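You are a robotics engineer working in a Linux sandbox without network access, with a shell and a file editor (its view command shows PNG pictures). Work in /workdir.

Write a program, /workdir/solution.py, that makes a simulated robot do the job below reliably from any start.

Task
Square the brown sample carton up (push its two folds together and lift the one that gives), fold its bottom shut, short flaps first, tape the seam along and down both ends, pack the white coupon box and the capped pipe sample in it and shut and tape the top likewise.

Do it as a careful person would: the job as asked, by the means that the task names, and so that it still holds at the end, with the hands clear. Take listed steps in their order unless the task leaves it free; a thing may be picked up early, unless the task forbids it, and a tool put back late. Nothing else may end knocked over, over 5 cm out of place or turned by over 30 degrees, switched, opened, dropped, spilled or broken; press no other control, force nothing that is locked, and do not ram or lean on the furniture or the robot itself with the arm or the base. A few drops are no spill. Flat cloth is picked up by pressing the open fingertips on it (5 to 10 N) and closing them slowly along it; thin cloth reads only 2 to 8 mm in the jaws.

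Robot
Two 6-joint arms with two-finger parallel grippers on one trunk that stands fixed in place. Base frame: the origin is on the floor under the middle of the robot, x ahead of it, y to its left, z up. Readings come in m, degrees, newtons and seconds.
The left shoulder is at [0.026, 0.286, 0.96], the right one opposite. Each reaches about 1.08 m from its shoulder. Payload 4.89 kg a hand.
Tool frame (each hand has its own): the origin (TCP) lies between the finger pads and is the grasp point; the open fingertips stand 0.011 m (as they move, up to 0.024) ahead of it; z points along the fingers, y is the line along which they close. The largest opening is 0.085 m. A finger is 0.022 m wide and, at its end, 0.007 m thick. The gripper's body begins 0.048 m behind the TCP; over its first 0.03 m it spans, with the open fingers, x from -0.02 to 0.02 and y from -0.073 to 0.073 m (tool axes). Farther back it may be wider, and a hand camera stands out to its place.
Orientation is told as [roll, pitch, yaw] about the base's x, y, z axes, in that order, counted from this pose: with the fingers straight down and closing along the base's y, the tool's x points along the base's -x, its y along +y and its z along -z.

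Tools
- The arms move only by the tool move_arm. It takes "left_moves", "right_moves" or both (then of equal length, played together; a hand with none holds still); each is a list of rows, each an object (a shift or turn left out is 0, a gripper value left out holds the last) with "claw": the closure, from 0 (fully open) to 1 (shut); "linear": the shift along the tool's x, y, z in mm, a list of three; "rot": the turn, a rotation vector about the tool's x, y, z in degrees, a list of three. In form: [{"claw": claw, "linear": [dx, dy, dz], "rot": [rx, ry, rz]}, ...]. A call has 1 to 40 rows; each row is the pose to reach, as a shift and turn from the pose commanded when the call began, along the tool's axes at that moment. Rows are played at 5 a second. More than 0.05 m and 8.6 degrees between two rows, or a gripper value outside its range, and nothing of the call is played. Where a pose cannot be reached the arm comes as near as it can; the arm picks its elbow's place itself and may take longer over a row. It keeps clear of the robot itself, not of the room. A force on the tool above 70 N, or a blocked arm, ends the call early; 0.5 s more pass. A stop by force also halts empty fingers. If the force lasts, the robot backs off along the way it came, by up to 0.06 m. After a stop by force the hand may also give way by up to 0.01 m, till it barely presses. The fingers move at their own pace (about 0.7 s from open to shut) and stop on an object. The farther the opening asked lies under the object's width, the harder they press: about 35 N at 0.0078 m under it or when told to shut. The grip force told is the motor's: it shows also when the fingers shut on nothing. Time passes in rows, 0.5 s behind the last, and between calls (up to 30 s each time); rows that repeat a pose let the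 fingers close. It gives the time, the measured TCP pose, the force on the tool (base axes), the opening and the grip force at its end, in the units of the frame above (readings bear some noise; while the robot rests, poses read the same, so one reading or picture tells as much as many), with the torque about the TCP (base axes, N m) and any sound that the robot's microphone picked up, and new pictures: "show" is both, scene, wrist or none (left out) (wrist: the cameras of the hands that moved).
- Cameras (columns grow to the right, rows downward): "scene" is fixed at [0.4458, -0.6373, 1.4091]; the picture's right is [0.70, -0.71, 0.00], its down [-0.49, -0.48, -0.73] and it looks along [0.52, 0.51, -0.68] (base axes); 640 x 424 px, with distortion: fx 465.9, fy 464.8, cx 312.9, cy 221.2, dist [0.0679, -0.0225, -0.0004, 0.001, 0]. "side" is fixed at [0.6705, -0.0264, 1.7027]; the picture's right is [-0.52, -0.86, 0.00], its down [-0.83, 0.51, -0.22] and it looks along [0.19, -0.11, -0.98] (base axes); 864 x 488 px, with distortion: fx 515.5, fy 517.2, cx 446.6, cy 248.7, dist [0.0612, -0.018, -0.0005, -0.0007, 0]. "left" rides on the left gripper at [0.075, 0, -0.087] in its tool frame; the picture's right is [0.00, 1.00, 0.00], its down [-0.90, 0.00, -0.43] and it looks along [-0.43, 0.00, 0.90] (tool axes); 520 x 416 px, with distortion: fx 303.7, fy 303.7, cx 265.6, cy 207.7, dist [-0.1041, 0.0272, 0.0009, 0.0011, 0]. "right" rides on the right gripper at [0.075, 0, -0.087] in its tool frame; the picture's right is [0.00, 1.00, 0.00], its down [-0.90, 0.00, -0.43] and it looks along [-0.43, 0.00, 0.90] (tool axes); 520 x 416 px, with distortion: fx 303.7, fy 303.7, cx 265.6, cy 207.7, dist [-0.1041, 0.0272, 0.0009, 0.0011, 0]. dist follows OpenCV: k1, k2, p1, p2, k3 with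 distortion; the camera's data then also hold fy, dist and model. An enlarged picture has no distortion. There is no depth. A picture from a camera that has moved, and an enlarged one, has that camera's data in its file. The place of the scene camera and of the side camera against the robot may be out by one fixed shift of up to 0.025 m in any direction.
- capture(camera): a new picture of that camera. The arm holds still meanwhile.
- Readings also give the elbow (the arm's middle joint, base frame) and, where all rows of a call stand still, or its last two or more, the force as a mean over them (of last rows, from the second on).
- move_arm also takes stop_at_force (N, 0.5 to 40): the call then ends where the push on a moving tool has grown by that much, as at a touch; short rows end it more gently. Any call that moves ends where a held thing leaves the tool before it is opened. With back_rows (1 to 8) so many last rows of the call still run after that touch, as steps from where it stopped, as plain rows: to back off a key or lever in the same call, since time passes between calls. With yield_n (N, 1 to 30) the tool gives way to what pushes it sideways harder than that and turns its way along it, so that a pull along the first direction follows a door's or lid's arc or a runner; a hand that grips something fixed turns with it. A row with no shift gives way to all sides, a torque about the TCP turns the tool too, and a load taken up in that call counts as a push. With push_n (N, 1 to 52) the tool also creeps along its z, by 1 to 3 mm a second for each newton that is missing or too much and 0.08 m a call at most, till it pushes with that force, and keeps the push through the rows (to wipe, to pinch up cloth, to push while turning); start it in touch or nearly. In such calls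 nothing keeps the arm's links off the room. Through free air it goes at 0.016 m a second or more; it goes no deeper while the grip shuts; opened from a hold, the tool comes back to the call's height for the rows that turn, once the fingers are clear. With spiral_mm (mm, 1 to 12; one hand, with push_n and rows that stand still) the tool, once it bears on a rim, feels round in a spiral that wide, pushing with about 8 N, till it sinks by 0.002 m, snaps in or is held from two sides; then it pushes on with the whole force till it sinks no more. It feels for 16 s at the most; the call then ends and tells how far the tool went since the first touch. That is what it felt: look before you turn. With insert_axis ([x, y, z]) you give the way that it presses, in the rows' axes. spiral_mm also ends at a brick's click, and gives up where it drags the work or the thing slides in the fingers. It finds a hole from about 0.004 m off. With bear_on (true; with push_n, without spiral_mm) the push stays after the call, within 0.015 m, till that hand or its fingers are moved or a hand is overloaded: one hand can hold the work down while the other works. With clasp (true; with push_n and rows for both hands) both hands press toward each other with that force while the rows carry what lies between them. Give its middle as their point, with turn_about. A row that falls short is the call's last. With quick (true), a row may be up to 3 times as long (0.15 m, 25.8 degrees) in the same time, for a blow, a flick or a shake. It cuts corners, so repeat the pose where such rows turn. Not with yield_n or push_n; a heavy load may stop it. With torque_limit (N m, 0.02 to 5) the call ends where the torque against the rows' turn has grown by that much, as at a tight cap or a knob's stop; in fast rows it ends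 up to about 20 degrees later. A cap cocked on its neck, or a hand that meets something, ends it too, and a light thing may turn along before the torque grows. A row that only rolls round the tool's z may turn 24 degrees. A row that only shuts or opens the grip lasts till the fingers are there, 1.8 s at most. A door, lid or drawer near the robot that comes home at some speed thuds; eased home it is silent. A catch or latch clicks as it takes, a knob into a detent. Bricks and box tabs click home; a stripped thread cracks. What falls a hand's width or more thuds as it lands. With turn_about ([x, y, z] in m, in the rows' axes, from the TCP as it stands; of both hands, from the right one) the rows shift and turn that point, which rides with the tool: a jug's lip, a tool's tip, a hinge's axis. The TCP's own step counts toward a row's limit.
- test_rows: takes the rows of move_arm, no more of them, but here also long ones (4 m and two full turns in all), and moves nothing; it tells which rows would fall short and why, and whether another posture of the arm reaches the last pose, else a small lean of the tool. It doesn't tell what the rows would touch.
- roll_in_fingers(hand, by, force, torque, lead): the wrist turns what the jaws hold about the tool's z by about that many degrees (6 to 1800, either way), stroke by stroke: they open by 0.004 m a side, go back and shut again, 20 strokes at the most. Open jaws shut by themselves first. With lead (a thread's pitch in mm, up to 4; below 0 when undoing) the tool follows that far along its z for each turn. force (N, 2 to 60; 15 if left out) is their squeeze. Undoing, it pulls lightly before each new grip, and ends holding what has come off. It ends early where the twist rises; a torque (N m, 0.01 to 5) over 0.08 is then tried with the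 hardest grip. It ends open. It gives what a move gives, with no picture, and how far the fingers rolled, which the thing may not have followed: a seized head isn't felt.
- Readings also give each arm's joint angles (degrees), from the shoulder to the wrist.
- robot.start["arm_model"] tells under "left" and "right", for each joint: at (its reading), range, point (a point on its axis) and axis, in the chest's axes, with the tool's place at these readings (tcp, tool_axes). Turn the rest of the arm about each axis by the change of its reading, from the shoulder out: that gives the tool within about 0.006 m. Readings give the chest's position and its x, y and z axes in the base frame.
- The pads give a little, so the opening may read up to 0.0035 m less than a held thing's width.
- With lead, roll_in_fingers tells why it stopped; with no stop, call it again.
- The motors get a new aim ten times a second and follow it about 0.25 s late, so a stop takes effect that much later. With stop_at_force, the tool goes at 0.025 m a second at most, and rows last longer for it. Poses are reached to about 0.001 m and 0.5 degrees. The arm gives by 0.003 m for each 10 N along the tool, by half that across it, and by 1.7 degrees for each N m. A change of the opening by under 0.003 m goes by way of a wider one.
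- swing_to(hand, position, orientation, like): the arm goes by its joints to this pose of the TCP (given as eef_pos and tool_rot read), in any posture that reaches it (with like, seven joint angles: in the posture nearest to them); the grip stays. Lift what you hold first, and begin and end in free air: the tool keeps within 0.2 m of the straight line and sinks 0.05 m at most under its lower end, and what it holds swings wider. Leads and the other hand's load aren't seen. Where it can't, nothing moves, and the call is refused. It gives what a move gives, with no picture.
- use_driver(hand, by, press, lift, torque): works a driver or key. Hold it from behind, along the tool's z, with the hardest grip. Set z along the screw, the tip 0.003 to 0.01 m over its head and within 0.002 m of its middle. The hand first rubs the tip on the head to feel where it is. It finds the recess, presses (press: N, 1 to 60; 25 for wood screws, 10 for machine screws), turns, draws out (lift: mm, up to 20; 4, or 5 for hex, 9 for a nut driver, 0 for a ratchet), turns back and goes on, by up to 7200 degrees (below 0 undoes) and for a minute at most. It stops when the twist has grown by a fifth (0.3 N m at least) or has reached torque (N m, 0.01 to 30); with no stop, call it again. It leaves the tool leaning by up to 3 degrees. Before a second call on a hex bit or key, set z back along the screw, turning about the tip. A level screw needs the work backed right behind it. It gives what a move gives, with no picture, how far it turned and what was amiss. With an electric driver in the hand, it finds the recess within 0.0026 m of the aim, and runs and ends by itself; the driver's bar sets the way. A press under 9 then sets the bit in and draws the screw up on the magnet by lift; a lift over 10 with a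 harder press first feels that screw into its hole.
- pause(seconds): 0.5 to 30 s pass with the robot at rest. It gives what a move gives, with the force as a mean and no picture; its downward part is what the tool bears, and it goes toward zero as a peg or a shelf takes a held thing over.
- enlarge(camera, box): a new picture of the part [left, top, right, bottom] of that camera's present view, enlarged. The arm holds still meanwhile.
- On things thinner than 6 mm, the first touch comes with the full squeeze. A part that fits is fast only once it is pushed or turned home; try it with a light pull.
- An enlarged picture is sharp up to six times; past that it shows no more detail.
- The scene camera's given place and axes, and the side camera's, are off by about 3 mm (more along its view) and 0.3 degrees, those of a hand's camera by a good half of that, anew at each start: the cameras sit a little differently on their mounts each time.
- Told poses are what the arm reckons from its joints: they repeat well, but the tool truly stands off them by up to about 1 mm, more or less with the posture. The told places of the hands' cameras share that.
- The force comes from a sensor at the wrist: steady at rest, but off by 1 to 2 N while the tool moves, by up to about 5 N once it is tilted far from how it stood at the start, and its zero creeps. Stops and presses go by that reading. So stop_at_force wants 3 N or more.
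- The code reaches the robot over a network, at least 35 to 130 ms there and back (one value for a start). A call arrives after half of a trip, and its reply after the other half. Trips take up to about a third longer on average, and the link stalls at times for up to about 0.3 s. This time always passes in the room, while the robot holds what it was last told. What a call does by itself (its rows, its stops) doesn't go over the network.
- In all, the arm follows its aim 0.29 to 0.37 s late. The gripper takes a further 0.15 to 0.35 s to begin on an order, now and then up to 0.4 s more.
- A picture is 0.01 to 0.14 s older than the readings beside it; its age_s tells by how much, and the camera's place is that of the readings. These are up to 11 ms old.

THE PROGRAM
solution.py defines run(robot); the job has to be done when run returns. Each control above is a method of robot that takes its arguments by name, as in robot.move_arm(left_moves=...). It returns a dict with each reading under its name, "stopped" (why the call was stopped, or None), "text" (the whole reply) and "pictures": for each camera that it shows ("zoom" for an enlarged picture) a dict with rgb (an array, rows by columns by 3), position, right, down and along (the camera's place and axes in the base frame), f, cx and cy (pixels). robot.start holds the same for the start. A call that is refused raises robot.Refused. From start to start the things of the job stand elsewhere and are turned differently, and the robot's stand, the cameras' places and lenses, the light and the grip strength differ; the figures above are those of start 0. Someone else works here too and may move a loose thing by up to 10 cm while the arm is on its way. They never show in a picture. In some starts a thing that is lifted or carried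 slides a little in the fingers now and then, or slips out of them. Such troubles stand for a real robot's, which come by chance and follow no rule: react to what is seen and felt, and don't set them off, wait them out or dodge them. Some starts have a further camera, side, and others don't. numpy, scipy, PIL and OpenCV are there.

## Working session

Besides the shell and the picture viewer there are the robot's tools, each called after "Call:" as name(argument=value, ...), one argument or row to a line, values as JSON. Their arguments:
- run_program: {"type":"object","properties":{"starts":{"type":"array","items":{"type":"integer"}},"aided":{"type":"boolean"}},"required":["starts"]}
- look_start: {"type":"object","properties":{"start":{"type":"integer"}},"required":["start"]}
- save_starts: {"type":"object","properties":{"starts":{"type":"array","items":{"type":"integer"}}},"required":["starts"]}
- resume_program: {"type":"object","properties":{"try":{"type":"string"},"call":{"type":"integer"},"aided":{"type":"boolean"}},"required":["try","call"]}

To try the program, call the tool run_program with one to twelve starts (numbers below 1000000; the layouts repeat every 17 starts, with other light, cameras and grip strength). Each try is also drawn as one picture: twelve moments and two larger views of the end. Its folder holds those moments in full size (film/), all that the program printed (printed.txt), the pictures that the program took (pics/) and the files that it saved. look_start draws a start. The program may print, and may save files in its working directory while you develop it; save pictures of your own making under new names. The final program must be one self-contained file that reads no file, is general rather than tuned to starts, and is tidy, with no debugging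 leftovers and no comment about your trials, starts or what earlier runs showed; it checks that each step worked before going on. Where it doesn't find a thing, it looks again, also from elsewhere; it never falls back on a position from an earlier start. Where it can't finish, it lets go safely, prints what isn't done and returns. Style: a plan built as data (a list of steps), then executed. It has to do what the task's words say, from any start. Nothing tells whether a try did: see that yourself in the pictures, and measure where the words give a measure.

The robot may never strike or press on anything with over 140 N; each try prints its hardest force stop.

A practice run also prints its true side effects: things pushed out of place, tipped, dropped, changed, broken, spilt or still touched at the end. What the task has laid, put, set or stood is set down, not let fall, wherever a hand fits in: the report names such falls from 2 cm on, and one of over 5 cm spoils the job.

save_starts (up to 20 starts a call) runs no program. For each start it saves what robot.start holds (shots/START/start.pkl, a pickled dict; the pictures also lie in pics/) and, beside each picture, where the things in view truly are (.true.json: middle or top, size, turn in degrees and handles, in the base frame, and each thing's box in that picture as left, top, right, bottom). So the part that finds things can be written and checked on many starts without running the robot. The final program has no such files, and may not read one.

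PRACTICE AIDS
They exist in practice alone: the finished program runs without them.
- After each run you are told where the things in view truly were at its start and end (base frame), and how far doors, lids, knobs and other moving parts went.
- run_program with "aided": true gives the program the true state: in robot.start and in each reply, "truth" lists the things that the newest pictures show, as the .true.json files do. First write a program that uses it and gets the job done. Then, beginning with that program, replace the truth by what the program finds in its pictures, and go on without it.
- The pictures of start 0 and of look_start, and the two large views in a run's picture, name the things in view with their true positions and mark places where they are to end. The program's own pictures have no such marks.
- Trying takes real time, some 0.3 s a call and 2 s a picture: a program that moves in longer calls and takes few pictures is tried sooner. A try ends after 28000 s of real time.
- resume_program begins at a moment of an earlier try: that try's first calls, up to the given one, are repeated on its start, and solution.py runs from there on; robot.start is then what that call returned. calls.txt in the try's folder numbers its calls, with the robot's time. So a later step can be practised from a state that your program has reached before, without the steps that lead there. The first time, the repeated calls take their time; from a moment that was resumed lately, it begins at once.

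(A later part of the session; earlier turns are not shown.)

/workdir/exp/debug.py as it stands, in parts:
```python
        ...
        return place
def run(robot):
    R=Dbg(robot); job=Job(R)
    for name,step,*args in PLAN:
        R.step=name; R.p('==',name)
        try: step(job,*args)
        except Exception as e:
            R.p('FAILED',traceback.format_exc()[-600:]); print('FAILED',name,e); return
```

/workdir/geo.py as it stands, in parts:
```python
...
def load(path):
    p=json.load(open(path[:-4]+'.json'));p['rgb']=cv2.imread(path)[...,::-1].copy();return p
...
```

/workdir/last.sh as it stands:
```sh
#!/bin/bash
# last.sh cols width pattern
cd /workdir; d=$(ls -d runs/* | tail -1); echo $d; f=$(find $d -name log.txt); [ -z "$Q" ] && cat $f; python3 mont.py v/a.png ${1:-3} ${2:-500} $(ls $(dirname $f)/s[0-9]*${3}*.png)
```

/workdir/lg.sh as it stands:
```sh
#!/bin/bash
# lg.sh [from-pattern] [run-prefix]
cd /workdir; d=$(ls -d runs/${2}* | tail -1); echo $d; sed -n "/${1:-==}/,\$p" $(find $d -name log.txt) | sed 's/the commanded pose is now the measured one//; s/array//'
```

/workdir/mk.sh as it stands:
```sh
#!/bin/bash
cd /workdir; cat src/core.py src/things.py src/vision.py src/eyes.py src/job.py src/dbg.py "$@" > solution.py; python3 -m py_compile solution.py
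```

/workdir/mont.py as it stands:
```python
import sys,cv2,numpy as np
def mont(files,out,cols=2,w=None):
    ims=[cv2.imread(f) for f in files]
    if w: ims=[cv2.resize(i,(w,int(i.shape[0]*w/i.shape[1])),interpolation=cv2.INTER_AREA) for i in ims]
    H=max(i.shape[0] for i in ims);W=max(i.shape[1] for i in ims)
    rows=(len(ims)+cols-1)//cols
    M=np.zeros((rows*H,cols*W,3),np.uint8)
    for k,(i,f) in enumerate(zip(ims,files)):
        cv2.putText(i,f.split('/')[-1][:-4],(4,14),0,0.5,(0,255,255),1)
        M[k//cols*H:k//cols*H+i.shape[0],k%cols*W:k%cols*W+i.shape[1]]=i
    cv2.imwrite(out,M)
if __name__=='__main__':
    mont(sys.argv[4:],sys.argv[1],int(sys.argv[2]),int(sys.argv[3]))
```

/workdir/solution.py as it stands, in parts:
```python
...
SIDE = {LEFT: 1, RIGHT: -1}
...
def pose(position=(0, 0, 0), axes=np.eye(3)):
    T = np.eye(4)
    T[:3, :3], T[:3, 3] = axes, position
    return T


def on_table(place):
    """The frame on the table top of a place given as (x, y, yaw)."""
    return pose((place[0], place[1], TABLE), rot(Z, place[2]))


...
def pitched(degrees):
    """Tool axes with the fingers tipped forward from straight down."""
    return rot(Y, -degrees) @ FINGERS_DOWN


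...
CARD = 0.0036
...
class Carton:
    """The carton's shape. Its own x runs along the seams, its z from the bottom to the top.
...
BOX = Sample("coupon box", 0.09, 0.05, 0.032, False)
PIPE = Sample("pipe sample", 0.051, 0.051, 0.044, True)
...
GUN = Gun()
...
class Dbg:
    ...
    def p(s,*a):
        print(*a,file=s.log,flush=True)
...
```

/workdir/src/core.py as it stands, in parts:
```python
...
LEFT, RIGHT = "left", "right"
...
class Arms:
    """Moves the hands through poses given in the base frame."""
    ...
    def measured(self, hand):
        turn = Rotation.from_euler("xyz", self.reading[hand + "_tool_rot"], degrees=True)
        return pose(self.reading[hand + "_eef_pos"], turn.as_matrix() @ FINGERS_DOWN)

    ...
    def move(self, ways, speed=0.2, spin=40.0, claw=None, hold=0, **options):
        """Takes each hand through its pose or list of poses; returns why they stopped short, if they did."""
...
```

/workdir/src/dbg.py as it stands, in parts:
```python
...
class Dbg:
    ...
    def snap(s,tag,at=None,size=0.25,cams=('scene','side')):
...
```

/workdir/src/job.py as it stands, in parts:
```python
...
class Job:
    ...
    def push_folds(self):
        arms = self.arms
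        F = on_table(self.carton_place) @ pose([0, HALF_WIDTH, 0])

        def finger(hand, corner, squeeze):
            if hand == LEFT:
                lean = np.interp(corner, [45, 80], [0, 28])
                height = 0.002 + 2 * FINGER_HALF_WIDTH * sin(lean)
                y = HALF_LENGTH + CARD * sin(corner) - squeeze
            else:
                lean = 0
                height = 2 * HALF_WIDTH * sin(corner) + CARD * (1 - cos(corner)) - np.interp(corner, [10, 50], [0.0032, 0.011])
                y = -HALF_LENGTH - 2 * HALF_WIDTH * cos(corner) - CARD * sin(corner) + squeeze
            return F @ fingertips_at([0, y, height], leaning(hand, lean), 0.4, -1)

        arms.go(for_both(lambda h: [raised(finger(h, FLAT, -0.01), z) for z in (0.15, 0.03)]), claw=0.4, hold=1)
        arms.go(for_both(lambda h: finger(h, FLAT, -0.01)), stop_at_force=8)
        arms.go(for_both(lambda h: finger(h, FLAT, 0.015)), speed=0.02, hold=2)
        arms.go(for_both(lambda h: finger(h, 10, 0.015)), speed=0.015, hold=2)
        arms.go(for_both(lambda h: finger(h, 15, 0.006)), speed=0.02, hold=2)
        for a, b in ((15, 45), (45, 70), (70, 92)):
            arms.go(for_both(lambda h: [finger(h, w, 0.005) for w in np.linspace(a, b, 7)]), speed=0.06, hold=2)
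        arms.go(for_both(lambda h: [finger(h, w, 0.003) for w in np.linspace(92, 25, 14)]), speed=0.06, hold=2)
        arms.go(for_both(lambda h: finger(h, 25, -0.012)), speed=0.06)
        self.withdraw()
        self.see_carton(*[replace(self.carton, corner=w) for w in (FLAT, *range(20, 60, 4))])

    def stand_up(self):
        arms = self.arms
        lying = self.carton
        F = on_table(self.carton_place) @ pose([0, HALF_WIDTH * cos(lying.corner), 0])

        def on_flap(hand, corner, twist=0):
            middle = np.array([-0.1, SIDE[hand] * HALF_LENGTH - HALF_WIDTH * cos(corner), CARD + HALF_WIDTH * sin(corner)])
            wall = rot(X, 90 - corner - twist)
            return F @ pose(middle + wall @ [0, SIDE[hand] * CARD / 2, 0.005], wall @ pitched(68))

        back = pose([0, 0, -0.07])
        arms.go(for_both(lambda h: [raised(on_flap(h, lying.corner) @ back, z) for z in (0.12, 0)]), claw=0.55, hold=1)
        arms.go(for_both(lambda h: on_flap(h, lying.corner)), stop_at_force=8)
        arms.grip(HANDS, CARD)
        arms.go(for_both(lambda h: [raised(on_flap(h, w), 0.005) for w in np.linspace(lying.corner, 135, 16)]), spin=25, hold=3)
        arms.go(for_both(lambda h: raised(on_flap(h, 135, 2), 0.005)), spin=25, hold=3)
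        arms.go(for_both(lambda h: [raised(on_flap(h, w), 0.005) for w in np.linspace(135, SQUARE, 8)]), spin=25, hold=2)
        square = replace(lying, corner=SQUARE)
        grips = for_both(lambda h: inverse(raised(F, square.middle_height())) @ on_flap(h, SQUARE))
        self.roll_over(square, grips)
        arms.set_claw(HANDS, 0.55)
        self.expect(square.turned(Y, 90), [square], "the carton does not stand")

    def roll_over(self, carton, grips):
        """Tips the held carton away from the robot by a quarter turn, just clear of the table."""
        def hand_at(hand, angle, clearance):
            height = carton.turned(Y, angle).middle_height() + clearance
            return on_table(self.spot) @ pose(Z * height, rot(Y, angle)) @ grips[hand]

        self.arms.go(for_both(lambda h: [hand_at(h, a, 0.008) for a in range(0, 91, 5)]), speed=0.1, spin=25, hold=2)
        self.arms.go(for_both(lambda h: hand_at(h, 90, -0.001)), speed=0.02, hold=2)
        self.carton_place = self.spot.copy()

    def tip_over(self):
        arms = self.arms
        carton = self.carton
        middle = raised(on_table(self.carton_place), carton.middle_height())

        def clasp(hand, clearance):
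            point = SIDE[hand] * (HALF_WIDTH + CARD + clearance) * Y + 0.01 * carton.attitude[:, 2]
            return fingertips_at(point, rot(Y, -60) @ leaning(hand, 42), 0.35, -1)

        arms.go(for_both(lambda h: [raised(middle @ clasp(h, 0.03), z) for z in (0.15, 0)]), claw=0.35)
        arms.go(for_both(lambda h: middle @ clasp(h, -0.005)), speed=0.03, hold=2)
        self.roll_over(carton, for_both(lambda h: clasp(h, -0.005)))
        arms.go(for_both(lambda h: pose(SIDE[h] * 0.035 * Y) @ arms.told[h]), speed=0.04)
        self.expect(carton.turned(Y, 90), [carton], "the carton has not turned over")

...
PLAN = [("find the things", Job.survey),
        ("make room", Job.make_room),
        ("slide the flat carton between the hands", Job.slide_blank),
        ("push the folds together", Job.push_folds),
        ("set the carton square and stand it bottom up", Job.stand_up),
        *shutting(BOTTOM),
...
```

```bash
cd /workdir && python3 - <<'EOF'
s=open('/workdir/src/job.py').read()
s=s.replace("wall @ [0, SIDE[hand] * CARD / 2, 0.005], wall @ pitched(68))","wall @ [0, SIDE[hand] * CARD / 2, SIDE[hand] * 0.004], wall @ pitched(62))")
s=s.replace("back = pose([0, 0, -0.07])","back = pose([0, 0, -0.062])")
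s=s.replace("for z in (0.12, 0)]), claw=0.55, hold=1)","for z in (0.12, 0)]), claw=0.68, hold=1)")
s=s.replace("self.roll_over(square, grips)","self.roll_over(square, grips, self.spot - 0.03 * X)")
s=s.replace("def roll_over(self, carton, grips):","def roll_over(self, carton, grips, place):").replace("return on_table(self.spot) @ pose(Z * height","return on_table(place) @ pose(Z * height")
s=s.replace("""-0.001)), speed=0.02, hold=2)
        self.carton_place = self.spot.copy()""","""-0.001)), speed=0.02, hold=2)
        self.carton_place = place""")
s=s.replace("clasp(h, -0.005)))\n","clasp(h, -0.005)), self.spot)\n")
s=s.replace("range(20, 60, 4)","range(24, 52, 3)")
open('/workdir/src/job.py','w').write(s)
s=open('/workdir/exp/debug.py').read()
s=s[:s.index('def run(robot)')]+'''
import base64,io
class _P(pickle.Pickler):
    def persistent_id(s,o):
        if o is BOX or o is PIPE or o is GUN: return o.name
        if isinstance(o,Carton): return ('c',o.attitude.tolist(),o.corner,o.bottom,o.top)
class _U(pickle.Unpickler):
    def persistent_load(s,i): return Carton(np.array(i[1]),*i[2:]) if isinstance(i,tuple) else {t.name:t for t in(BOX,PIPE,GUN)}[i]
RESUME=None
def run(robot):
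    R=Dbg(robot); job=Job(R); first=0
    if RESUME:
        first,R.n,state=_U(io.BytesIO(base64.b64decode(RESUME))).load(); job.__dict__.update(state)
    for k,(name,step,*args) in enumerate(PLAN):
        if k<first: continue
        R.step=name; R.p('==',k,name,'@%d'%R.n)
        _P(open('state%02d.pkl'%k,'wb')).dump((k,R.n,{a:b for a,b in job.__dict__.items() if a not in('arms','eyes')}))
        try: step(job,*args)
        except Exception as e:
            R.p('FAILED',traceback.format_exc()[-600:]); print('FAILED',name,e); return
'''
open('/workdir/exp/debug.py','w').write(s)
EOF
cat > res.sh <<'EOF'
#!/bin/bash
# res.sh runprefix stepno  -> builds solution.py for resume, prints call number
cd /workdir; d=$(ls -d runs/${1}* | tail -1); f=$(find $d -name $(printf 'state%02d.pkl' $2))
echo "RESUME='$(base64 -w0 $f)'" > exp/resume.py; ./mk.sh exp/debug.py exp/resume.py $3; echo $d; grep "== $2 " $(find $d -name log.txt)
EOF
chmod +x res.sh; ./mk.sh exp/debug.py
```

```text
(no output)
```

Call:
run_program(
  starts=[0],
  aided=true,
)

```text
start 0: the program ran to its end; ended at 258 s after 106 calls; force stops 0; side effects: sample carton back bottom is still touched; sample carton front bottom is still touched; picture: runs/025_start0/film.png
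truly, at the start (base frame, m): brown sample carton middle [0.806, -0.149, 0.742], turned -80.0 degrees; white coupon box middle [0.887, 0.082, 0.756], turned -154.0 degrees; brown sample carton inside top [0.763, -0.156, 0.818], turned -80.0 degrees; capped pipe sample middle [0.86, 0.173, 0.762], turned 8.0 degrees; brown sample carton front bottom flap middle [0.719, -0.163, 0.742], turned to 0.0 degrees (shut 90.0, open 0.0); brown sample carton back bottom flap middle [0.744, -0.311, 0.751], turned to 0.0 degrees (shut 90.0, open 0.0); brown sample carton left bottom flap middle [0.717, -0.128, 0.748], turned to 0.0 degrees (shut 90.0, open 0.0); brown sample carton right bottom flap middle [0.754, -0.345, 0.744], turned to -0.0 degrees (shut 90.0, open 0.0); brown sample carton left wall middle [0.801, -0.114, 0.748], turned to 2.0 degrees (shut 90.0, open 0.0); brown sample carton back wall middle [0.832, -0.296, 0.751], turned to 178.0 degrees (shut 90.0, open 0.0); brown sample carton right wall middle [0.838, -0.331, 0.744], turned to 2.0 degrees (shut 90.0, open 0.0); brown sample carton left top flap middle [0.884, -0.1, 0.748], turned to 0.0 degrees (shut 90.0, open 0.0); brown sample carton front top flap middle [0.894, -0.134, 0.742], turned to 0.0 degrees (shut 90.0, open 0.0); brown sample carton back top flap middle [0.919, -0.281, 0.751], turned to 0.0 degrees (shut 90.0, open 0.0)
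truly, at the end (base frame, m): brown sample carton middle [0.735, 0.025, 0.866], turned 180.0 degrees; white coupon box middle [0.806, 0.196, 0.756], turned -180.0 degrees; brown sample carton inside top [0.734, -0.052, 0.911], turned 180.0 degrees; capped pipe sample middle [0.686, 0.195, 0.762], turned 11.0 degrees; brown sample carton right bottom flap middle [0.659, -0.052, 0.914], turned to 89.5 degrees (shut 90.0, open 0.0); brown sample carton back bottom flap middle [0.731, -0.091, 0.92], turned to 85.3 degrees (shut 90.0, open 0.0); brown sample carton front bottom flap middle [0.735, -0.013, 0.92], turned to 85.4 degrees (shut 90.0, open 0.0); brown sample carton right wall middle [0.621, -0.051, 0.866], turned to 88.9 degrees (shut 90.0, open 0.0); brown sample carton back wall middle [0.731, -0.129, 0.866], turned to 91.1 degrees (shut 90.0, open 0.0); brown sample carton left bottom flap middle [0.807, -0.052, 0.914], turned to 89.5 degrees (shut 90.0, open 0.0); brown sample carton right top flap middle [0.621, -0.051, 0.782], turned to -0.0 degrees (shut 90.0, open 0.0); brown sample carton back top flap middle [0.731, -0.129, 0.778], turned to 0.1 degrees (shut 90.0, open 0.0); brown sample carton left wall middle [0.845, -0.053, 0.866], turned to 88.9 degrees (shut 90.0, open 0.0); brown sample carton front top flap middle [0.735, 0.024, 0.778], turned to 1.4 degrees (shut 90.0, open 0.0); brown sample carton left top flap middle [0.845, -0.053, 0.782], turned to 0.0 degrees (shut 90.0, open 0.0); red tape gun middle [0.928, -0.157, 0.794], turned -164.0 degrees
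truly, parts that move: brown sample carton front bottom flap turns from 90 (shut) to 0 (open) degrees: 0 at the start, -0.1 to 90.3 on the way, 85.4 at the end; brown sample carton back bottom flap turns from 90 (shut) to 0 (open) degrees: 0 at the start, 0 to 90.3 on the way, 85.3 at the end; brown sample carton left bottom flap turns from 90 (shut) to 0 (open) degrees: 0 at the start, -2.7 to 155.7 on the way, 89.5 at the end; brown sample carton right bottom flap turns from 90 (shut) to 0 (open) degrees: -0 at the start, -1 to 161.6 on the way, 89.5 at the end; brown sample carton left wall turns from 90 (shut) to 0 (open) degrees: 2 at the start, 2 to 135 on the way, 88.9 at the end; brown sample carton back wall turns from 90 (shut) to 0 (open) degrees: 178 at the start, 45 to 178 on the way, 91.1 at the end; brown sample carton right wall turns from 90 (shut) to 0 (open) degrees: 2 at the start, 2 to 135 on the way, 88.9 at the end; brown sample carton left top flap turns from 90 (shut) to 0 (open) degrees: 0 at the start, 0 to 0 on the way, 0 at the end
FAILED tape the bottom a move ended early: stopped in row 8 (right hand): the held thing left the tool; the commanded pose is now the measured one
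```

```bash
cd /workdir && ./lg.sh '== 4' | head -12; ./lg.sh '#136'
```

```text
runs/025_start0
== 4 set the carton square and stand it bottom up @51
#52  L[580,-29,812] F[-0.3,1.7,-0.3] o27.6 R[580,-246,805] F[-0.3,-1.2,1.3] o27.6 W=37.5 C[736,-55,742] y-90 t0
#53  L[635,-6,795] F[-0.9,1.7,-0.2] o27.6 R[635,-223,787] F[-0.7,-1.3,0.6] o27.6 W=37.7 C[739,-55,742] y-88 t0
#54  L[635,-6,795] F[-0.5,0.9,-0.1] o3.6 R[634,-223,787] F[-0.3,-0.3,2.7] o3.6 W=38.7 C[739,-55,742] y-88 t0
#55  L[634,111,803] F[-0.3,-2.5,-2.1] o3.6 R[633,-117,800] F[-2.9,1.1,4.3] o3.6 W=135.0 ft=2 lb=-3 rb=2 C[739,-54,744] y-88 t2
#56  L[634,111,802] F[-1.5,-4.3,-4.6] o3.6 R[634,-117,801] F[-2.1,2.5,4.4] o3.6 W=135.0 ft=2 lb=-2 rb=2 C[740,-54,745] y-88 t2
#57  L[634,56,828] F[-1.4,0.6,-0.6] o3.6 R[634,-169,819] F[-0.7,0.5,0.6] o3.6 W=90.4 ft=1 lb=-2 C[740,-55,746] y-88 t1
#58  L[710,62,977] F[0.7,-1.1,-0.3] o3.6 R[701,-162,977] F[-0.1,1.7,2.8] o3.6 W=91.4 ft=2 lb=-1 C[628,-49,870] y-91 t90
#59  L[710,64,971] F[0.5,4.1,8.9] o3.6 R[702,-160,976] F[-0.8,6.5,19.9] o3.6 W=91.6 bt=2 ft=1 rb=-1 C[629,-47,867] y-91 t90
#60  L[711,64,971] F[0.3,-0.7,-1.2] o38.0 R[703,-160,976] F[-0.1,-0.1,-1.2] o38.0 W=90.3 bt=1 ft=1 C[627,-47,866] y-90 t90
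#61  L[709,62,1041] F[0.4,-0.6,-0.5] o38.0 R[701,-162,1039] F[-0.7,0.1,-1.5] o38.0 W=90.3 bt=1 ft=1 C[627,-47,866] y-90 t90
runs/025_start0
```

```bash
cd /workdir && ./lg.sh '== 8' | cut -c1-220; tail -12 runs/025_start0/calls.txt | cut -c1-150
```

```text
runs/025_start0
== 8 take the tape gun for the bottom @89
#90  R[686,-553,990] F[-0.3,0.2,0.2] o85.3 W=89.2 bb=48 fb=47 lb=87 rb=87 C[735,23,866] y179 t90
  look16 tape gun [ 0.78   -0.5487 -4.4827] [0.61] err (([-1. ,  0.3]), -5.0) 3.6s
#92  R[814,-551,830] F[-0.6,-0.8,0.7] o59.3 W=89.2 bb=48 fb=47 lb=87 rb=87 C[735,23,866] y179 t90
  look17 tape gun [ 0.7822 -0.5481 -4.7816] [0.36] err (([1.2, 0.9]), -5.0) 3.3s
#94  R[814,-552,770] F[-0.5,-0.7,0.7] o59.3 W=89.2 bb=48 fb=47 lb=87 rb=87 C[735,23,866] y179 t90
#95  R[814,-552,770] F[-1.4,0.0,2.0] o22.1 W=89.2 bb=48 fb=47 lb=87 rb=87 C[735,23,866] y179 t90
#98  R[815,-551,1020] F[-0.6,-0.5,-3.6] o22.1 W=89.2 bb=48 fb=47 lb=87 rb=87 C[735,23,866] y179 t90
== 9 tape the bottom @98
#99  R[785,-254,1190] F[1.3,0.8,-4.3] o22.1 W=89.2 bb=48 fb=47 lb=87 rb=87 C[735,23,866] y179 t90
  look20 carton [ 0.734 -0.055  0.   ] [0.18] 90.0 (90.0, 50.0) (0.0, 0.0) err (([-1. , -1.2,  1.3]), 179.0, 90) 5.4s
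#104  L[673,-54,1014] F[-1.5,0.8,1.2] o85.3 R[785,-255,1190] F[1.0,0.2,-4.9] o22.1 W=89.2 bb=48 fb=47 lb=87 rb=87 C[735,23,866] y179 t90
#105  L[673,-54,934] F[-0.3,-0.6,15.0] o86.3 R[784,-254,1190] F[1.3,0.5,-4.7] o22.1 W=89.3 bb=90 fb=90 ft=1 lb=90 rb=90 C[735,24,866] y179 t90
#106  L[672,-54,938] F[-0.7,-1.6,8.2] o86.1 R[841,-135,1179] F[0.0,0.0,0.3] o0.0 | heard: thud stopped in row 8 (right hand): the held thing left the tool;  W=88.9 bb=85 fb=85 ft=1 lb=90 rb=90 C[735,25,866] y180 t90
FAILED Traceback (most recent call last):
  File "solution.py", line 1039, in run
    try: step(job,*args)
         ~~~~^^^^^^^^^^^
  File "solution.py", line 892, in tape
    arms.go({RIGHT: [gun(wall + 0.02, 0.05, 8), gun(wall + 0.015, -0.055, 8)]}, speed=0.12, hold=4)
    ~~~~~~~^^^^^^^^^^^^^^^^^^^^^^^^^^^^^^^^^^^^^^^^^^^^^^^^^^^^^^^^^^^^^^^^^^^^^^^^^^^^^^^^^^^^^^^^
  File "solution.py", line 162, in go
    raise Failed("a move ended early: " + stop)
<run_path>.Failed: a move ended early: stopped in row 8 (right hand): the held thing left the tool; 

95 236.8 s move_arm
96 236.8 s capture
97 237.8 s capture
98 242.1 s move_arm
99 246.2 s move_arm
100 246.2 s capture
101 247.0 s capture
102 248.2 s capture
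103 249.2 s capture
104 252.9 s move_arm
105 256.2 s move_arm
106 258.3 s move_arm
```

View /workdir/runs/025_start0/film.png

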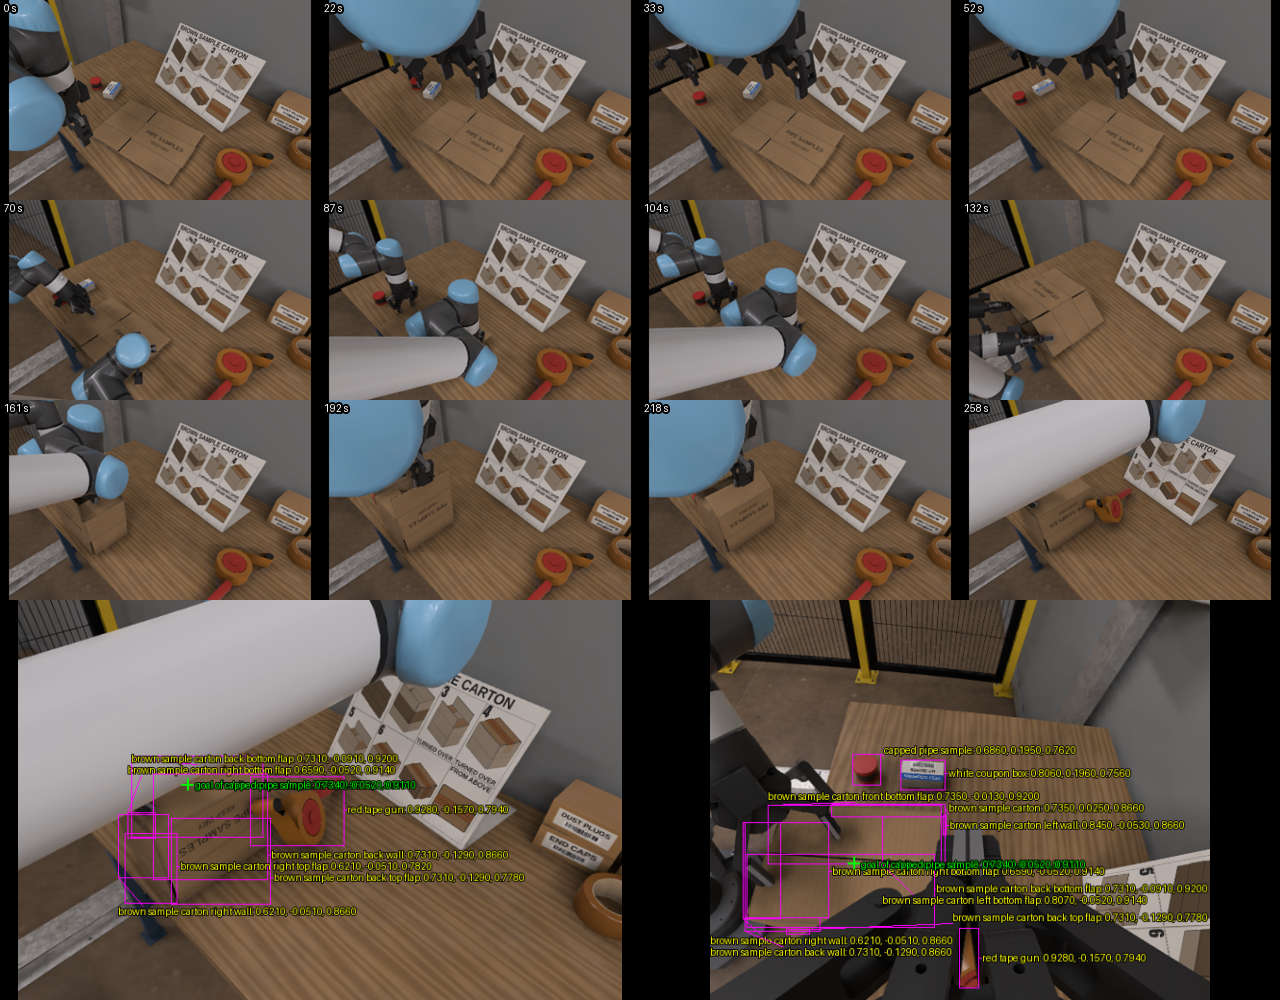

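```bash
cd /workdir; ./res.sh 025 9
```

```text
runs/025_start0
== 9 tape the bottom @98
```

Call:
resume_program(
  try="025_start0",
  call=98,
  aided=true,
)

```text
start 0: the program ran to its end; ended at 273 s after 17 calls; force stops 0; side effects: sample carton back bottom is still touched; sample carton front bottom is still touched; picture: runs/026_start0/film.png
truly, at the start (base frame, m): brown sample carton middle [0.806, -0.149, 0.742], turned -80.0 degrees; white coupon box middle [0.887, 0.082, 0.756], turned -154.0 degrees; brown sample carton inside top [0.763, -0.156, 0.818], turned -80.0 degrees; capped pipe sample middle [0.86, 0.173, 0.762], turned 8.0 degrees; brown sample carton front bottom flap middle [0.719, -0.163, 0.742], turned to 0.0 degrees (shut 90.0, open 0.0); brown sample carton back bottom flap middle [0.744, -0.311, 0.751], turned to 0.0 degrees (shut 90.0, open 0.0); brown sample carton left bottom flap middle [0.717, -0.128, 0.748], turned to 0.0 degrees (shut 90.0, open 0.0); brown sample carton right bottom flap middle [0.754, -0.345, 0.744], turned to -0.0 degrees (shut 90.0, open 0.0); brown sample carton left wall middle [0.801, -0.114, 0.748], turned to 2.0 degrees (shut 90.0, open 0.0); brown sample carton back wall middle [0.832, -0.296, 0.751], turned to 178.0 degrees (shut 90.0, open 0.0); brown sample carton right wall middle [0.838, -0.331, 0.744], turned to 2.0 degrees (shut 90.0, open 0.0); brown sample carton left top flap middle [0.884, -0.1, 0.748], turned to 0.0 degrees (shut 90.0, open 0.0); brown sample carton front top flap middle [0.894, -0.134, 0.742], turned to 0.0 degrees (shut 90.0, open 0.0); brown sample carton back top flap middle [0.919, -0.281, 0.751], turned to 0.0 degrees (shut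 90.0, open 0.0)
truly, at the end (base frame, m): brown sample carton middle [0.735, 0.024, 0.866], turned 179.0 degrees; white coupon box middle [0.806, 0.196, 0.756], turned -180.0 degrees; brown sample carton inside top [0.734, -0.053, 0.911], turned 179.0 degrees; capped pipe sample middle [0.686, 0.195, 0.762], turned 11.0 degrees; brown sample carton right bottom flap middle [0.659, -0.053, 0.914], turned to 89.5 degrees (shut 90.0, open 0.0); brown sample carton back bottom flap middle [0.732, -0.092, 0.92], turned to 86.3 degrees (shut 90.0, open 0.0); brown sample carton front bottom flap middle [0.735, -0.014, 0.92], turned to 85.9 degrees (shut 90.0, open 0.0); brown sample carton right wall middle [0.621, -0.052, 0.866], turned to 89.0 degrees (shut 90.0, open 0.0); brown sample carton back wall middle [0.731, -0.13, 0.866], turned to 91.0 degrees (shut 90.0, open 0.0); brown sample carton left bottom flap middle [0.807, -0.053, 0.914], turned to 89.5 degrees (shut 90.0, open 0.0); brown sample carton right top flap middle [0.621, -0.052, 0.781], turned to -0.0 degrees (shut 90.0, open 0.0); brown sample carton back top flap middle [0.731, -0.129, 0.778], turned to 0.6 degrees (shut 90.0, open 0.0); brown sample carton left wall middle [0.845, -0.054, 0.866], turned to 89.0 degrees (shut 90.0, open 0.0); brown sample carton front top flap middle [0.735, 0.023, 0.778], turned to 0.9 degrees (shut 90.0, open 0.0); brown sample carton left top flap middle [0.845, -0.054, 0.782], turned to 0.0 degrees (shut 90.0, open 0.0); red tape gun middle [0.959, -0.172, 0.789], turned -136.0 degrees
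truly, parts that move: brown sample carton front bottom flap turns from 90 (shut) to 0 (open) degrees: 0 at the start, -0.1 to 90.3 on the way, 85.9 at the end; brown sample carton back bottom flap turns from 90 (shut) to 0 (open) degrees: 0 at the start, 0 to 90.3 on the way, 86.3 at the end; brown sample carton left bottom flap turns from 90 (shut) to 0 (open) degrees: 0 at the start, -2.7 to 155.7 on the way, 89.5 at the end; brown sample carton right bottom flap turns from 90 (shut) to 0 (open) degrees: -0 at the start, -1 to 161.6 on the way, 89.5 at the end; brown sample carton left wall turns from 90 (shut) to 0 (open) degrees: 2 at the start, 2 to 135 on the way, 89 at the end; brown sample carton back wall turns from 90 (shut) to 0 (open) degrees: 178 at the start, 45 to 178 on the way, 91 at the end; brown sample carton right wall turns from 90 (shut) to 0 (open) degrees: 2 at the start, 2 to 135 on the way, 89 at the end; brown sample carton left top flap turns from 90 (shut) to 0 (open) degrees: 0 at the start, 0 to 0 on the way, 0 at the end
FAILED tape the bottom the roller finds nothing to press on
```

```bash
cd /workdir && ./lg.sh '== 9' | cut -c1-200
```

```text
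runs/026_start0
== 9 tape the bottom @98
#99  R[784,-254,1190] F[1.2,0.5,-4.3] o22.1 W=89.2 bb=48 fb=47 lb=87 rb=87 C[735,23,866] y179 t90
  look2 carton [ 0.734  -0.054  -1.1085] [0.18] 90.0 (90.0, 50.0) (0.0, 0.0) err (([ 0.5, -0.2,  1.3]), 179.0, 90) 5.0s
#104  L[672,-54,1013] F[-1.2,0.9,0.1] o85.3 R[784,-254,1190] F[1.1,0.8,-4.7] o22.1 W=89.2 bb=48 fb=47 lb=87 rb=87 C[735,23,866] y179 t90
#105  L[672,-54,933] F[-1.5,0.5,16.3] o86.3 R[783,-254,1190] F[1.4,0.4,-4.4] o22.1 W=89.2 bb=90 fb=90 ft=1 lb=90 rb=90 C[735,24,866] y179 t90
#106  L[671,-54,937] F[-3.6,-0.1,10.3] o86.3 R[839,-139,1179] F[1.2,1.0,-0.1] o0.0 | heard: thud stopped in row 8 (right hand): the held thing left the tool;  W=89.0 bb=86 fb=86 ft=1 lb=90 rb=90 C[735
#107  L[672,-54,937] F[-1.1,0.7,8.6] o86.3 R[876,-56,1066] F[1.4,0.5,-0.3] o0.0 W=89.1 bb=86 fb=86 lb=90 rb=90 C[735,24,866] y179 t90
#108  L[672,-54,937] F[-1.0,1.4,8.3] o86.3 R[859,-56,1066] F[1.2,0.4,-0.3] o0.0 W=89.1 bb=86 fb=86 lb=90 rb=90 C[735,24,866] y179 t90
#109  L[672,-54,937] F[-1.2,1.4,8.2] o86.3 R[856,-56,1066] F[0.9,0.5,-0.3] o0.0 W=89.1 bb=86 fb=86 lb=90 rb=90 C[735,24,866] y179 t90
#110  L[672,-54,937] F[-1.4,1.5,8.0] o86.3 R[853,-56,1066] F[1.4,0.4,-0.2] o0.0 W=89.1 bb=86 fb=86 lb=90 rb=90 C[735,24,866] y179 t90
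#111  L[672,-54,937] F[-1.1,1.4,8.3] o86.3 R[850,-56,1066] F[1.3,0.5,-0.3] o0.0 W=89.1 bb=86 fb=86 lb=90 rb=90 C[735,24,866] y179 t90
#112  L[672,-54,937] F[-1.1,1.5,7.9] o86.3 R[847,-56,1066] F[1.3,0.4,-0.3] o0.0 W=89.1 bb=86 fb=86 lb=90 rb=90 C[735,24,866] y179 t90
#113  L[672,-54,937] F[-1.3,1.0,7.8] o86.3 R[844,-56,1066] F[1.3,0.2,-0.2] o0.0 W=89.0 bb=86 fb=86 lb=90 rb=90 C[735,24,866] y179 t90
#114  L[672,-54,937] F[-1.4,1.4,7.8] o86.3 R[841,-56,1066] F[1.4,0.6,-0.2] o0.0 W=89.0 bb=86 fb=86 lb=90 rb=90 C[735,24,866] y179 t90
#115  L[672,-54,937] F[-1.5,0.9,8.1] o86.3 R[838,-56,1066] F[1.7,0.6,-0.5] o0.0 W=89.0 bb=86 fb=86 lb=90 rb=90 C[735,24,866] y179 t90
FAILED Traceback (most recent call last):
  File "solution.py", line 1039, in run
    try: step(job,*args)
         ~~~~^^^^^^^^^^^
  File "solution.py", line 894, in tape
    depth = roll([(wall, z, 8) for z in np.linspace(-0.055, -0.008, 4)], X, 0.002, 5.5, 0.0009)
  File "solution.py", line 882, in roll
    raise Failed("the roller finds nothing to press on")
<run_path>.Failed: the roller finds nothing to press on
```

```bash
cd /workdir && cat > exp/e15.py <<'EOF'
def run(robot):
    R=Dbg(robot); A=Arms(R); A.holding={RIGHT}
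    T=A.measured(RIGHT)
    for d in np.linspace(0.1,1,10):
        stop=A.move({RIGHT:pose(np.array([0.096,0.2,-0.02])*d)@T},speed=0.06,hold=2)
        R.p(A.reading['right_moment'],A.reading['right_gripper_force'])
        R.snap('a',cams=('right',))
        if stop: break
    R.pause(seconds=3)
    R.snap('b',[0.93,-0.16,0.79],0.25)
EOF
./mk.sh exp/e15.py
cat > lk.py <<'EOF'
# lk.py cols run:look ...
import sys,pickle,glob,cv2,numpy as np
ims=[]
for a in sys.argv[2:]:
    r,k=a.split(':'); L=pickle.load(open(glob.glob('/workdir/runs/%s*/**/look%03d.pkl'%(r,int(k)),recursive=True)[0],'rb'))
    for h,p in L['pics'].items():
        im=cv2.resize(cv2.imdecode(p['rgb'],1)[...,::-1],(520,416)).copy(); cv2.putText(im,a+h,(5,15),0,.5,(0,255,255)); ims.append(im)
c=int(sys.argv[1]); ims+=[ims[0]*0]*(-len(ims)%c)
cv2.imwrite('/workdir/v/b.png',np.vstack([np.hstack(ims[i:i+c]) for i in range(0,len(ims),c)]))
EOF
python3 lk.py 4 021:18 021:19 025:18 025:19
```

```text
(no output)
```

Call:
resume_program(
  try="025_start0",
  call=105,
)

```text
start 0: the program ran to its end; ended at 276 s after 25 calls; force stops 0; side effects: sample carton back bottom is still touched; sample carton front bottom is still touched; tape gun is still touched; picture: runs/027_start0/film.png
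truly, at the start (base frame, m): brown sample carton middle [0.806, -0.149, 0.742], turned -80.0 degrees; white coupon box middle [0.887, 0.082, 0.756], turned -154.0 degrees; brown sample carton inside top [0.763, -0.156, 0.818], turned -80.0 degrees; capped pipe sample middle [0.86, 0.173, 0.762], turned 8.0 degrees; brown sample carton front bottom flap middle [0.719, -0.163, 0.742], turned to 0.0 degrees (shut 90.0, open 0.0); brown sample carton back bottom flap middle [0.744, -0.311, 0.751], turned to 0.0 degrees (shut 90.0, open 0.0); brown sample carton left bottom flap middle [0.717, -0.128, 0.748], turned to 0.0 degrees (shut 90.0, open 0.0); brown sample carton right bottom flap middle [0.754, -0.345, 0.744], turned to -0.0 degrees (shut 90.0, open 0.0); brown sample carton left wall middle [0.801, -0.114, 0.748], turned to 2.0 degrees (shut 90.0, open 0.0); brown sample carton back wall middle [0.832, -0.296, 0.751], turned to 178.0 degrees (shut 90.0, open 0.0); brown sample carton right wall middle [0.838, -0.331, 0.744], turned to 2.0 degrees (shut 90.0, open 0.0); brown sample carton left top flap middle [0.884, -0.1, 0.748], turned to 0.0 degrees (shut 90.0, open 0.0); brown sample carton front top flap middle [0.894, -0.134, 0.742], turned to 0.0 degrees (shut 90.0, open 0.0); brown sample carton back top flap middle [0.919, -0.281, 0.751], turned to 0.0 degrees (shut 90.0, open 0.0)
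truly, at the end (base frame, m): brown sample carton middle [0.735, 0.025, 0.866], turned 179.0 degrees; white coupon box middle [0.806, 0.196, 0.756], turned -180.0 degrees; brown sample carton inside top [0.734, -0.052, 0.911], turned 179.0 degrees; capped pipe sample middle [0.686, 0.195, 0.762], turned 11.0 degrees; brown sample carton right bottom flap middle [0.66, -0.052, 0.913], turned to 90.0 degrees (shut 90.0, open 0.0); brown sample carton back bottom flap middle [0.732, -0.091, 0.917], turned to 90.0 degrees (shut 90.0, open 0.0); brown sample carton front bottom flap middle [0.734, -0.013, 0.917], turned to 90.3 degrees (shut 90.0, open 0.0); brown sample carton right wall middle [0.621, -0.051, 0.866], turned to 89.3 degrees (shut 90.0, open 0.0); red tape gun middle [0.906, -0.053, 1.111], turned 10.0 degrees; brown sample carton back wall middle [0.732, -0.129, 0.866], turned to 90.7 degrees (shut 90.0, open 0.0); brown sample carton left bottom flap middle [0.807, -0.053, 0.913], turned to 90.0 degrees (shut 90.0, open 0.0); brown sample carton right top flap middle [0.621, -0.051, 0.781], turned to -0.0 degrees (shut 90.0, open 0.0); brown sample carton back top flap middle [0.732, -0.129, 0.778], turned to 0.0 degrees (shut 90.0, open 0.0); brown sample carton front top flap middle [0.735, 0.024, 0.778], turned to 1.6 degrees (shut 90.0, open 0.0); brown sample carton left wall middle [0.845, -0.053, 0.866], turned to 89.3 degrees (shut 90.0, open 0.0)
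truly, parts that move: brown sample carton front bottom flap turns from 90 (shut) to 0 (open) degrees: 0 at the start, 0 to 90.3 on the way, 90.3 at the end; brown sample carton back bottom flap turns from 90 (shut) to 0 (open) degrees: 0 at the start, 0 to 90 on the way, 90 at the end; brown sample carton left bottom flap turns from 90 (shut) to 0 (open) degrees: 0 at the start, 0 to 90 on the way, 90 at the end; brown sample carton right bottom flap turns from 90 (shut) to 0 (open) degrees: -0 at the start, -0 to 90 on the way, 90 at the end; brown sample carton left wall turns from 90 (shut) to 0 (open) degrees: 2 at the start, 2 to 89.3 on the way, 89.3 at the end; brown sample carton back wall turns from 90 (shut) to 0 (open) degrees: 178 at the start, 90.7 to 178 on the way, 90.7 at the end; brown sample carton right wall turns from 90 (shut) to 0 (open) degrees: 2 at the start, 2 to 89.3 on the way, 89.3 at the end; brown sample carton left top flap turns from 90 (shut) to 0 (open) degrees: 0 at the start, 0 to 0 on the way, 0 at the end
```

```bash
cd /workdir && ./last.sh 5 320
```

```text
runs/027_start0
#1  L[673,-54,934] F[-0.5,-0.1,14.8] o86.8 R[794,-234,1188] F[0.7,0.5,-4.4] o22.1 
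[0.02, 0.15, 0.05] 34.9
  snap a #2 
#3  L[673,-54,934] F[-0.2,-0.3,15.1] o86.8 R[803,-214,1186] F[0.9,0.2,-4.5] o22.1 
[0.07, 0.19, 0.05] 35.1
  snap a #4 
#5  L[673,-54,934] F[-0.1,0.1,14.0] o86.8 R[813,-194,1184] F[1.2,0.4,-4.4] o22.1 
[0.0, 0.21, 0.11] 35.0
  snap a #6 
#7  L[673,-54,934] F[-0.5,-0.2,14.6] o86.8 R[822,-174,1182] F[0.9,0.6,-4.2] o22.1 
[0.0, 0.18, 0.05] 34.7
  snap a #8 
#9  L[673,-54,934] F[-0.7,0.2,14.0] o86.8 R[832,-154,1180] F[1.1,0.6,-4.3] o22.1 
[-0.01, 0.17, 0.08] 34.6
  snap a #10 
#11  L[673,-54,934] F[-0.8,0.5,13.4] o86.8 R[842,-134,1178] F[1.2,0.8,-4.6] o22.1 
[0.01, 0.2, 0.12] 35.2
  snap a #12 
#13  L[673,-54,934] F[-1.1,0.7,13.7] o86.8 R[852,-114,1176] F[1.2,0.4,-4.2] o22.1 
[0.01, 0.19, 0.11] 35.1
  snap a #14 
#15  L[673,-54,934] F[-1.2,0.8,13.5] o86.8 R[860,-94,1174] F[1.4,0.7,-4.3] o22.1 
[0.0, 0.22, 0.1] 34.1
  snap a #16 
#17  L[673,-54,934] F[-1.1,0.2,13.7] o86.8 R[870,-74,1172] F[0.8,-0.1,-4.4] o22.1 
[0.07, 0.19, 0.07] 34.8
  snap a #18 
#19  L[673,-54,934] F[-1.0,0.5,13.2] o86.8 R[880,-54,1170] F[0.8,0.5,-4.5] o22.1 
[0.03, 0.16, 0.06] 34.8
  snap a #20 
#21 pause L[673,-54,934] F[-0.7,0.4,13.5] o86.8 R[880,-54,1170] F[0.9,0.6,-4.2] o22.1 
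  snap b #25 
```

View /workdir/v/a.png

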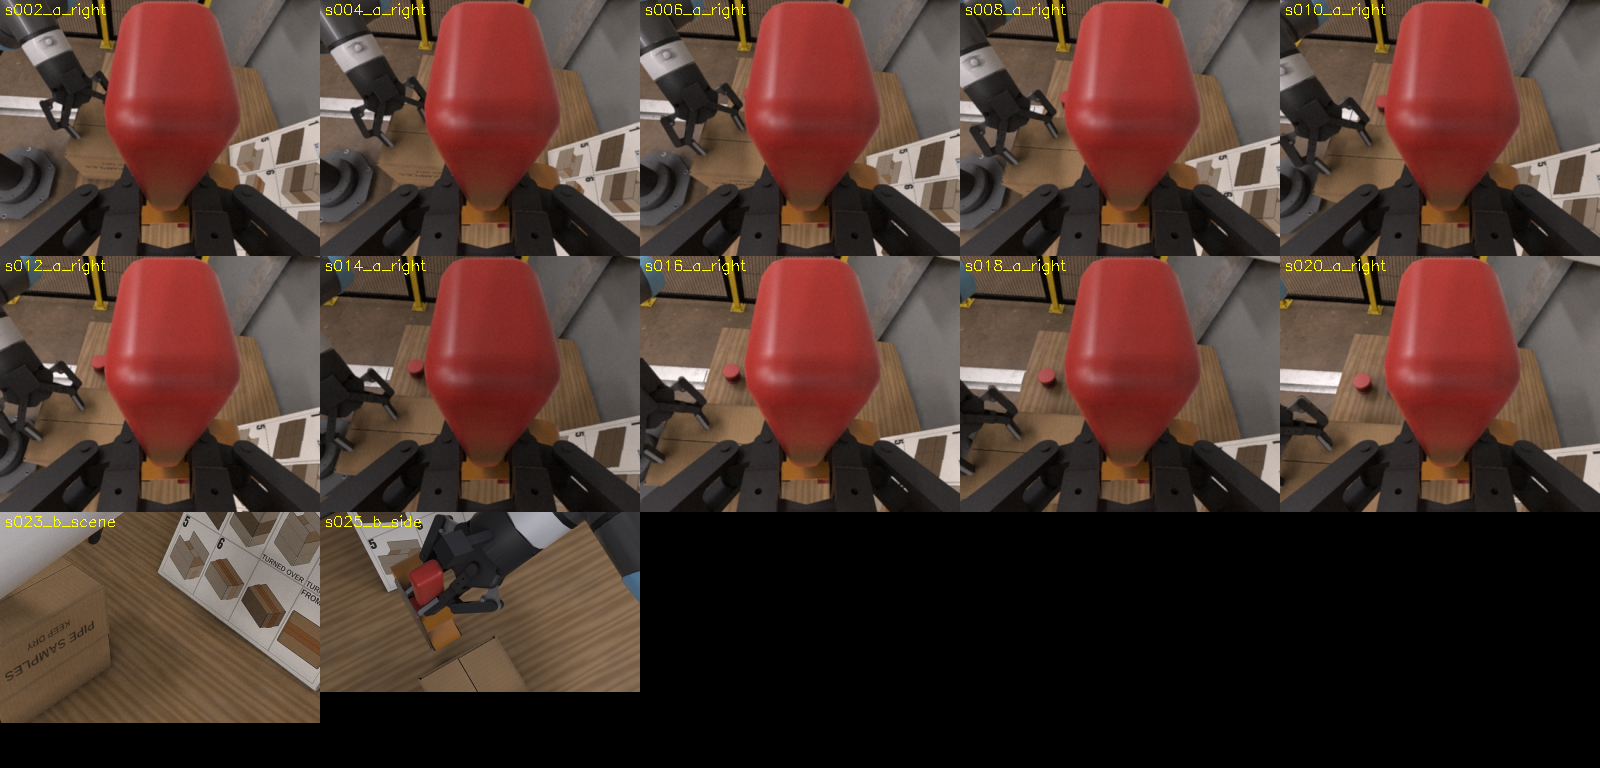

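View /workdir/v/b.png

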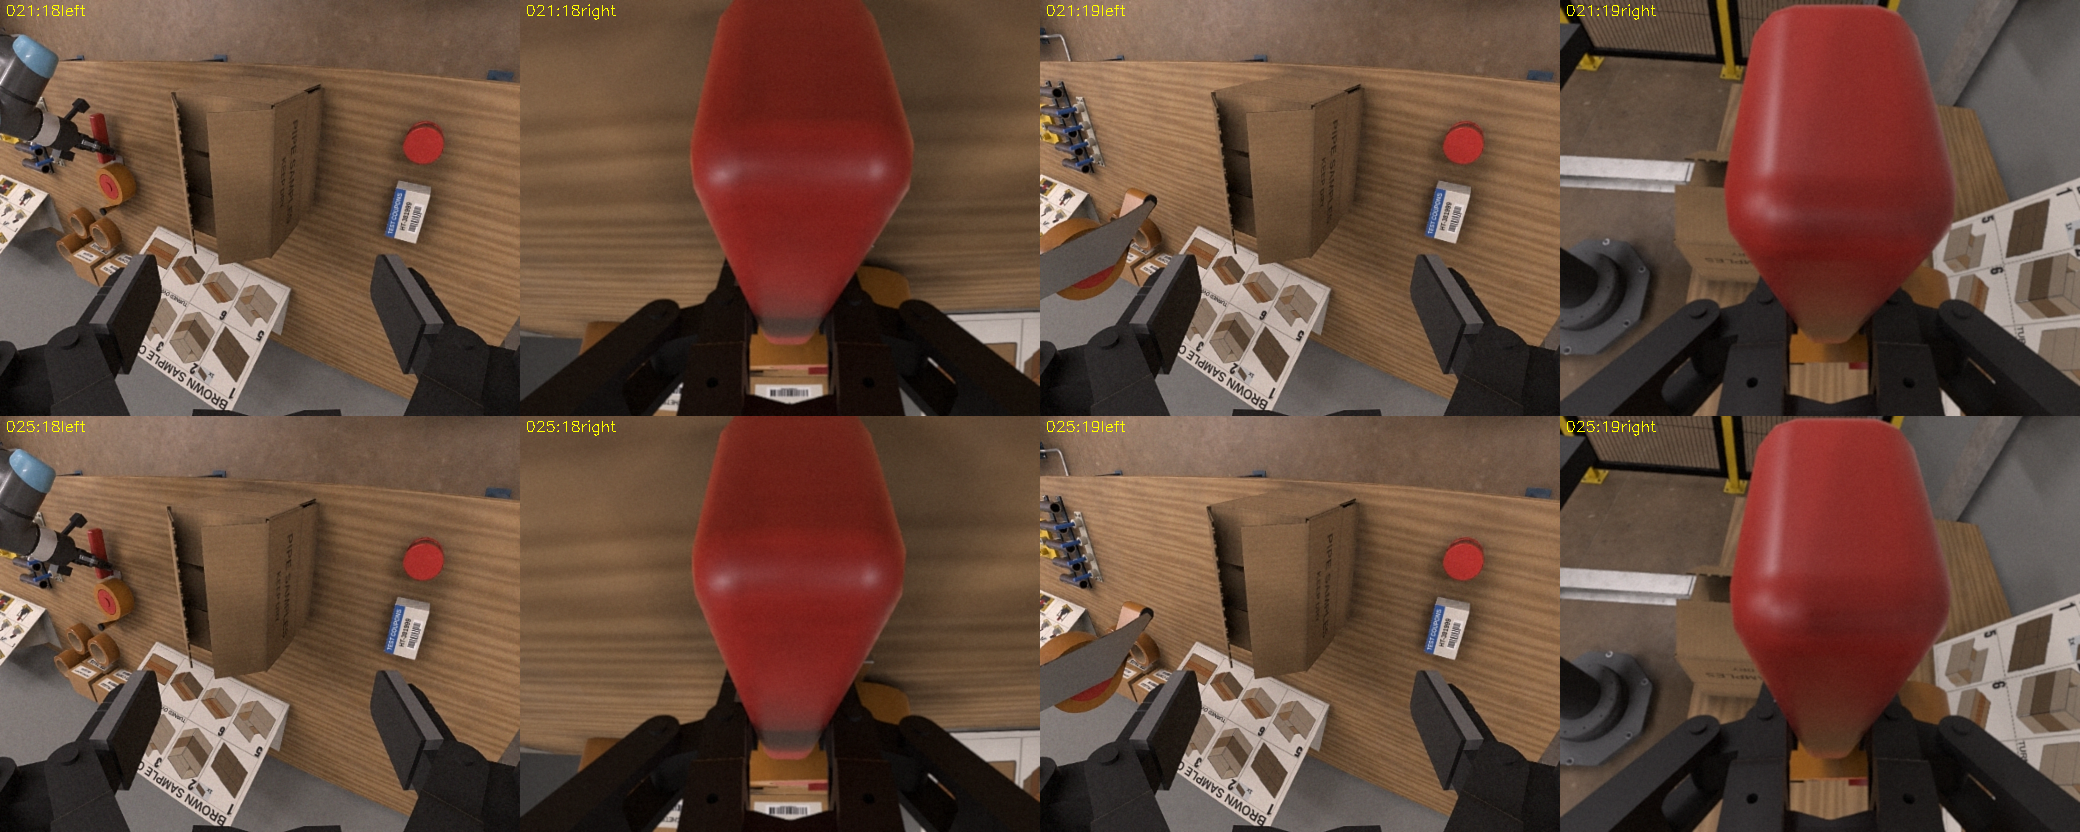

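```bash
cd /workdir
./mk.sh exp/debug.py
```

```text
(no output)
```

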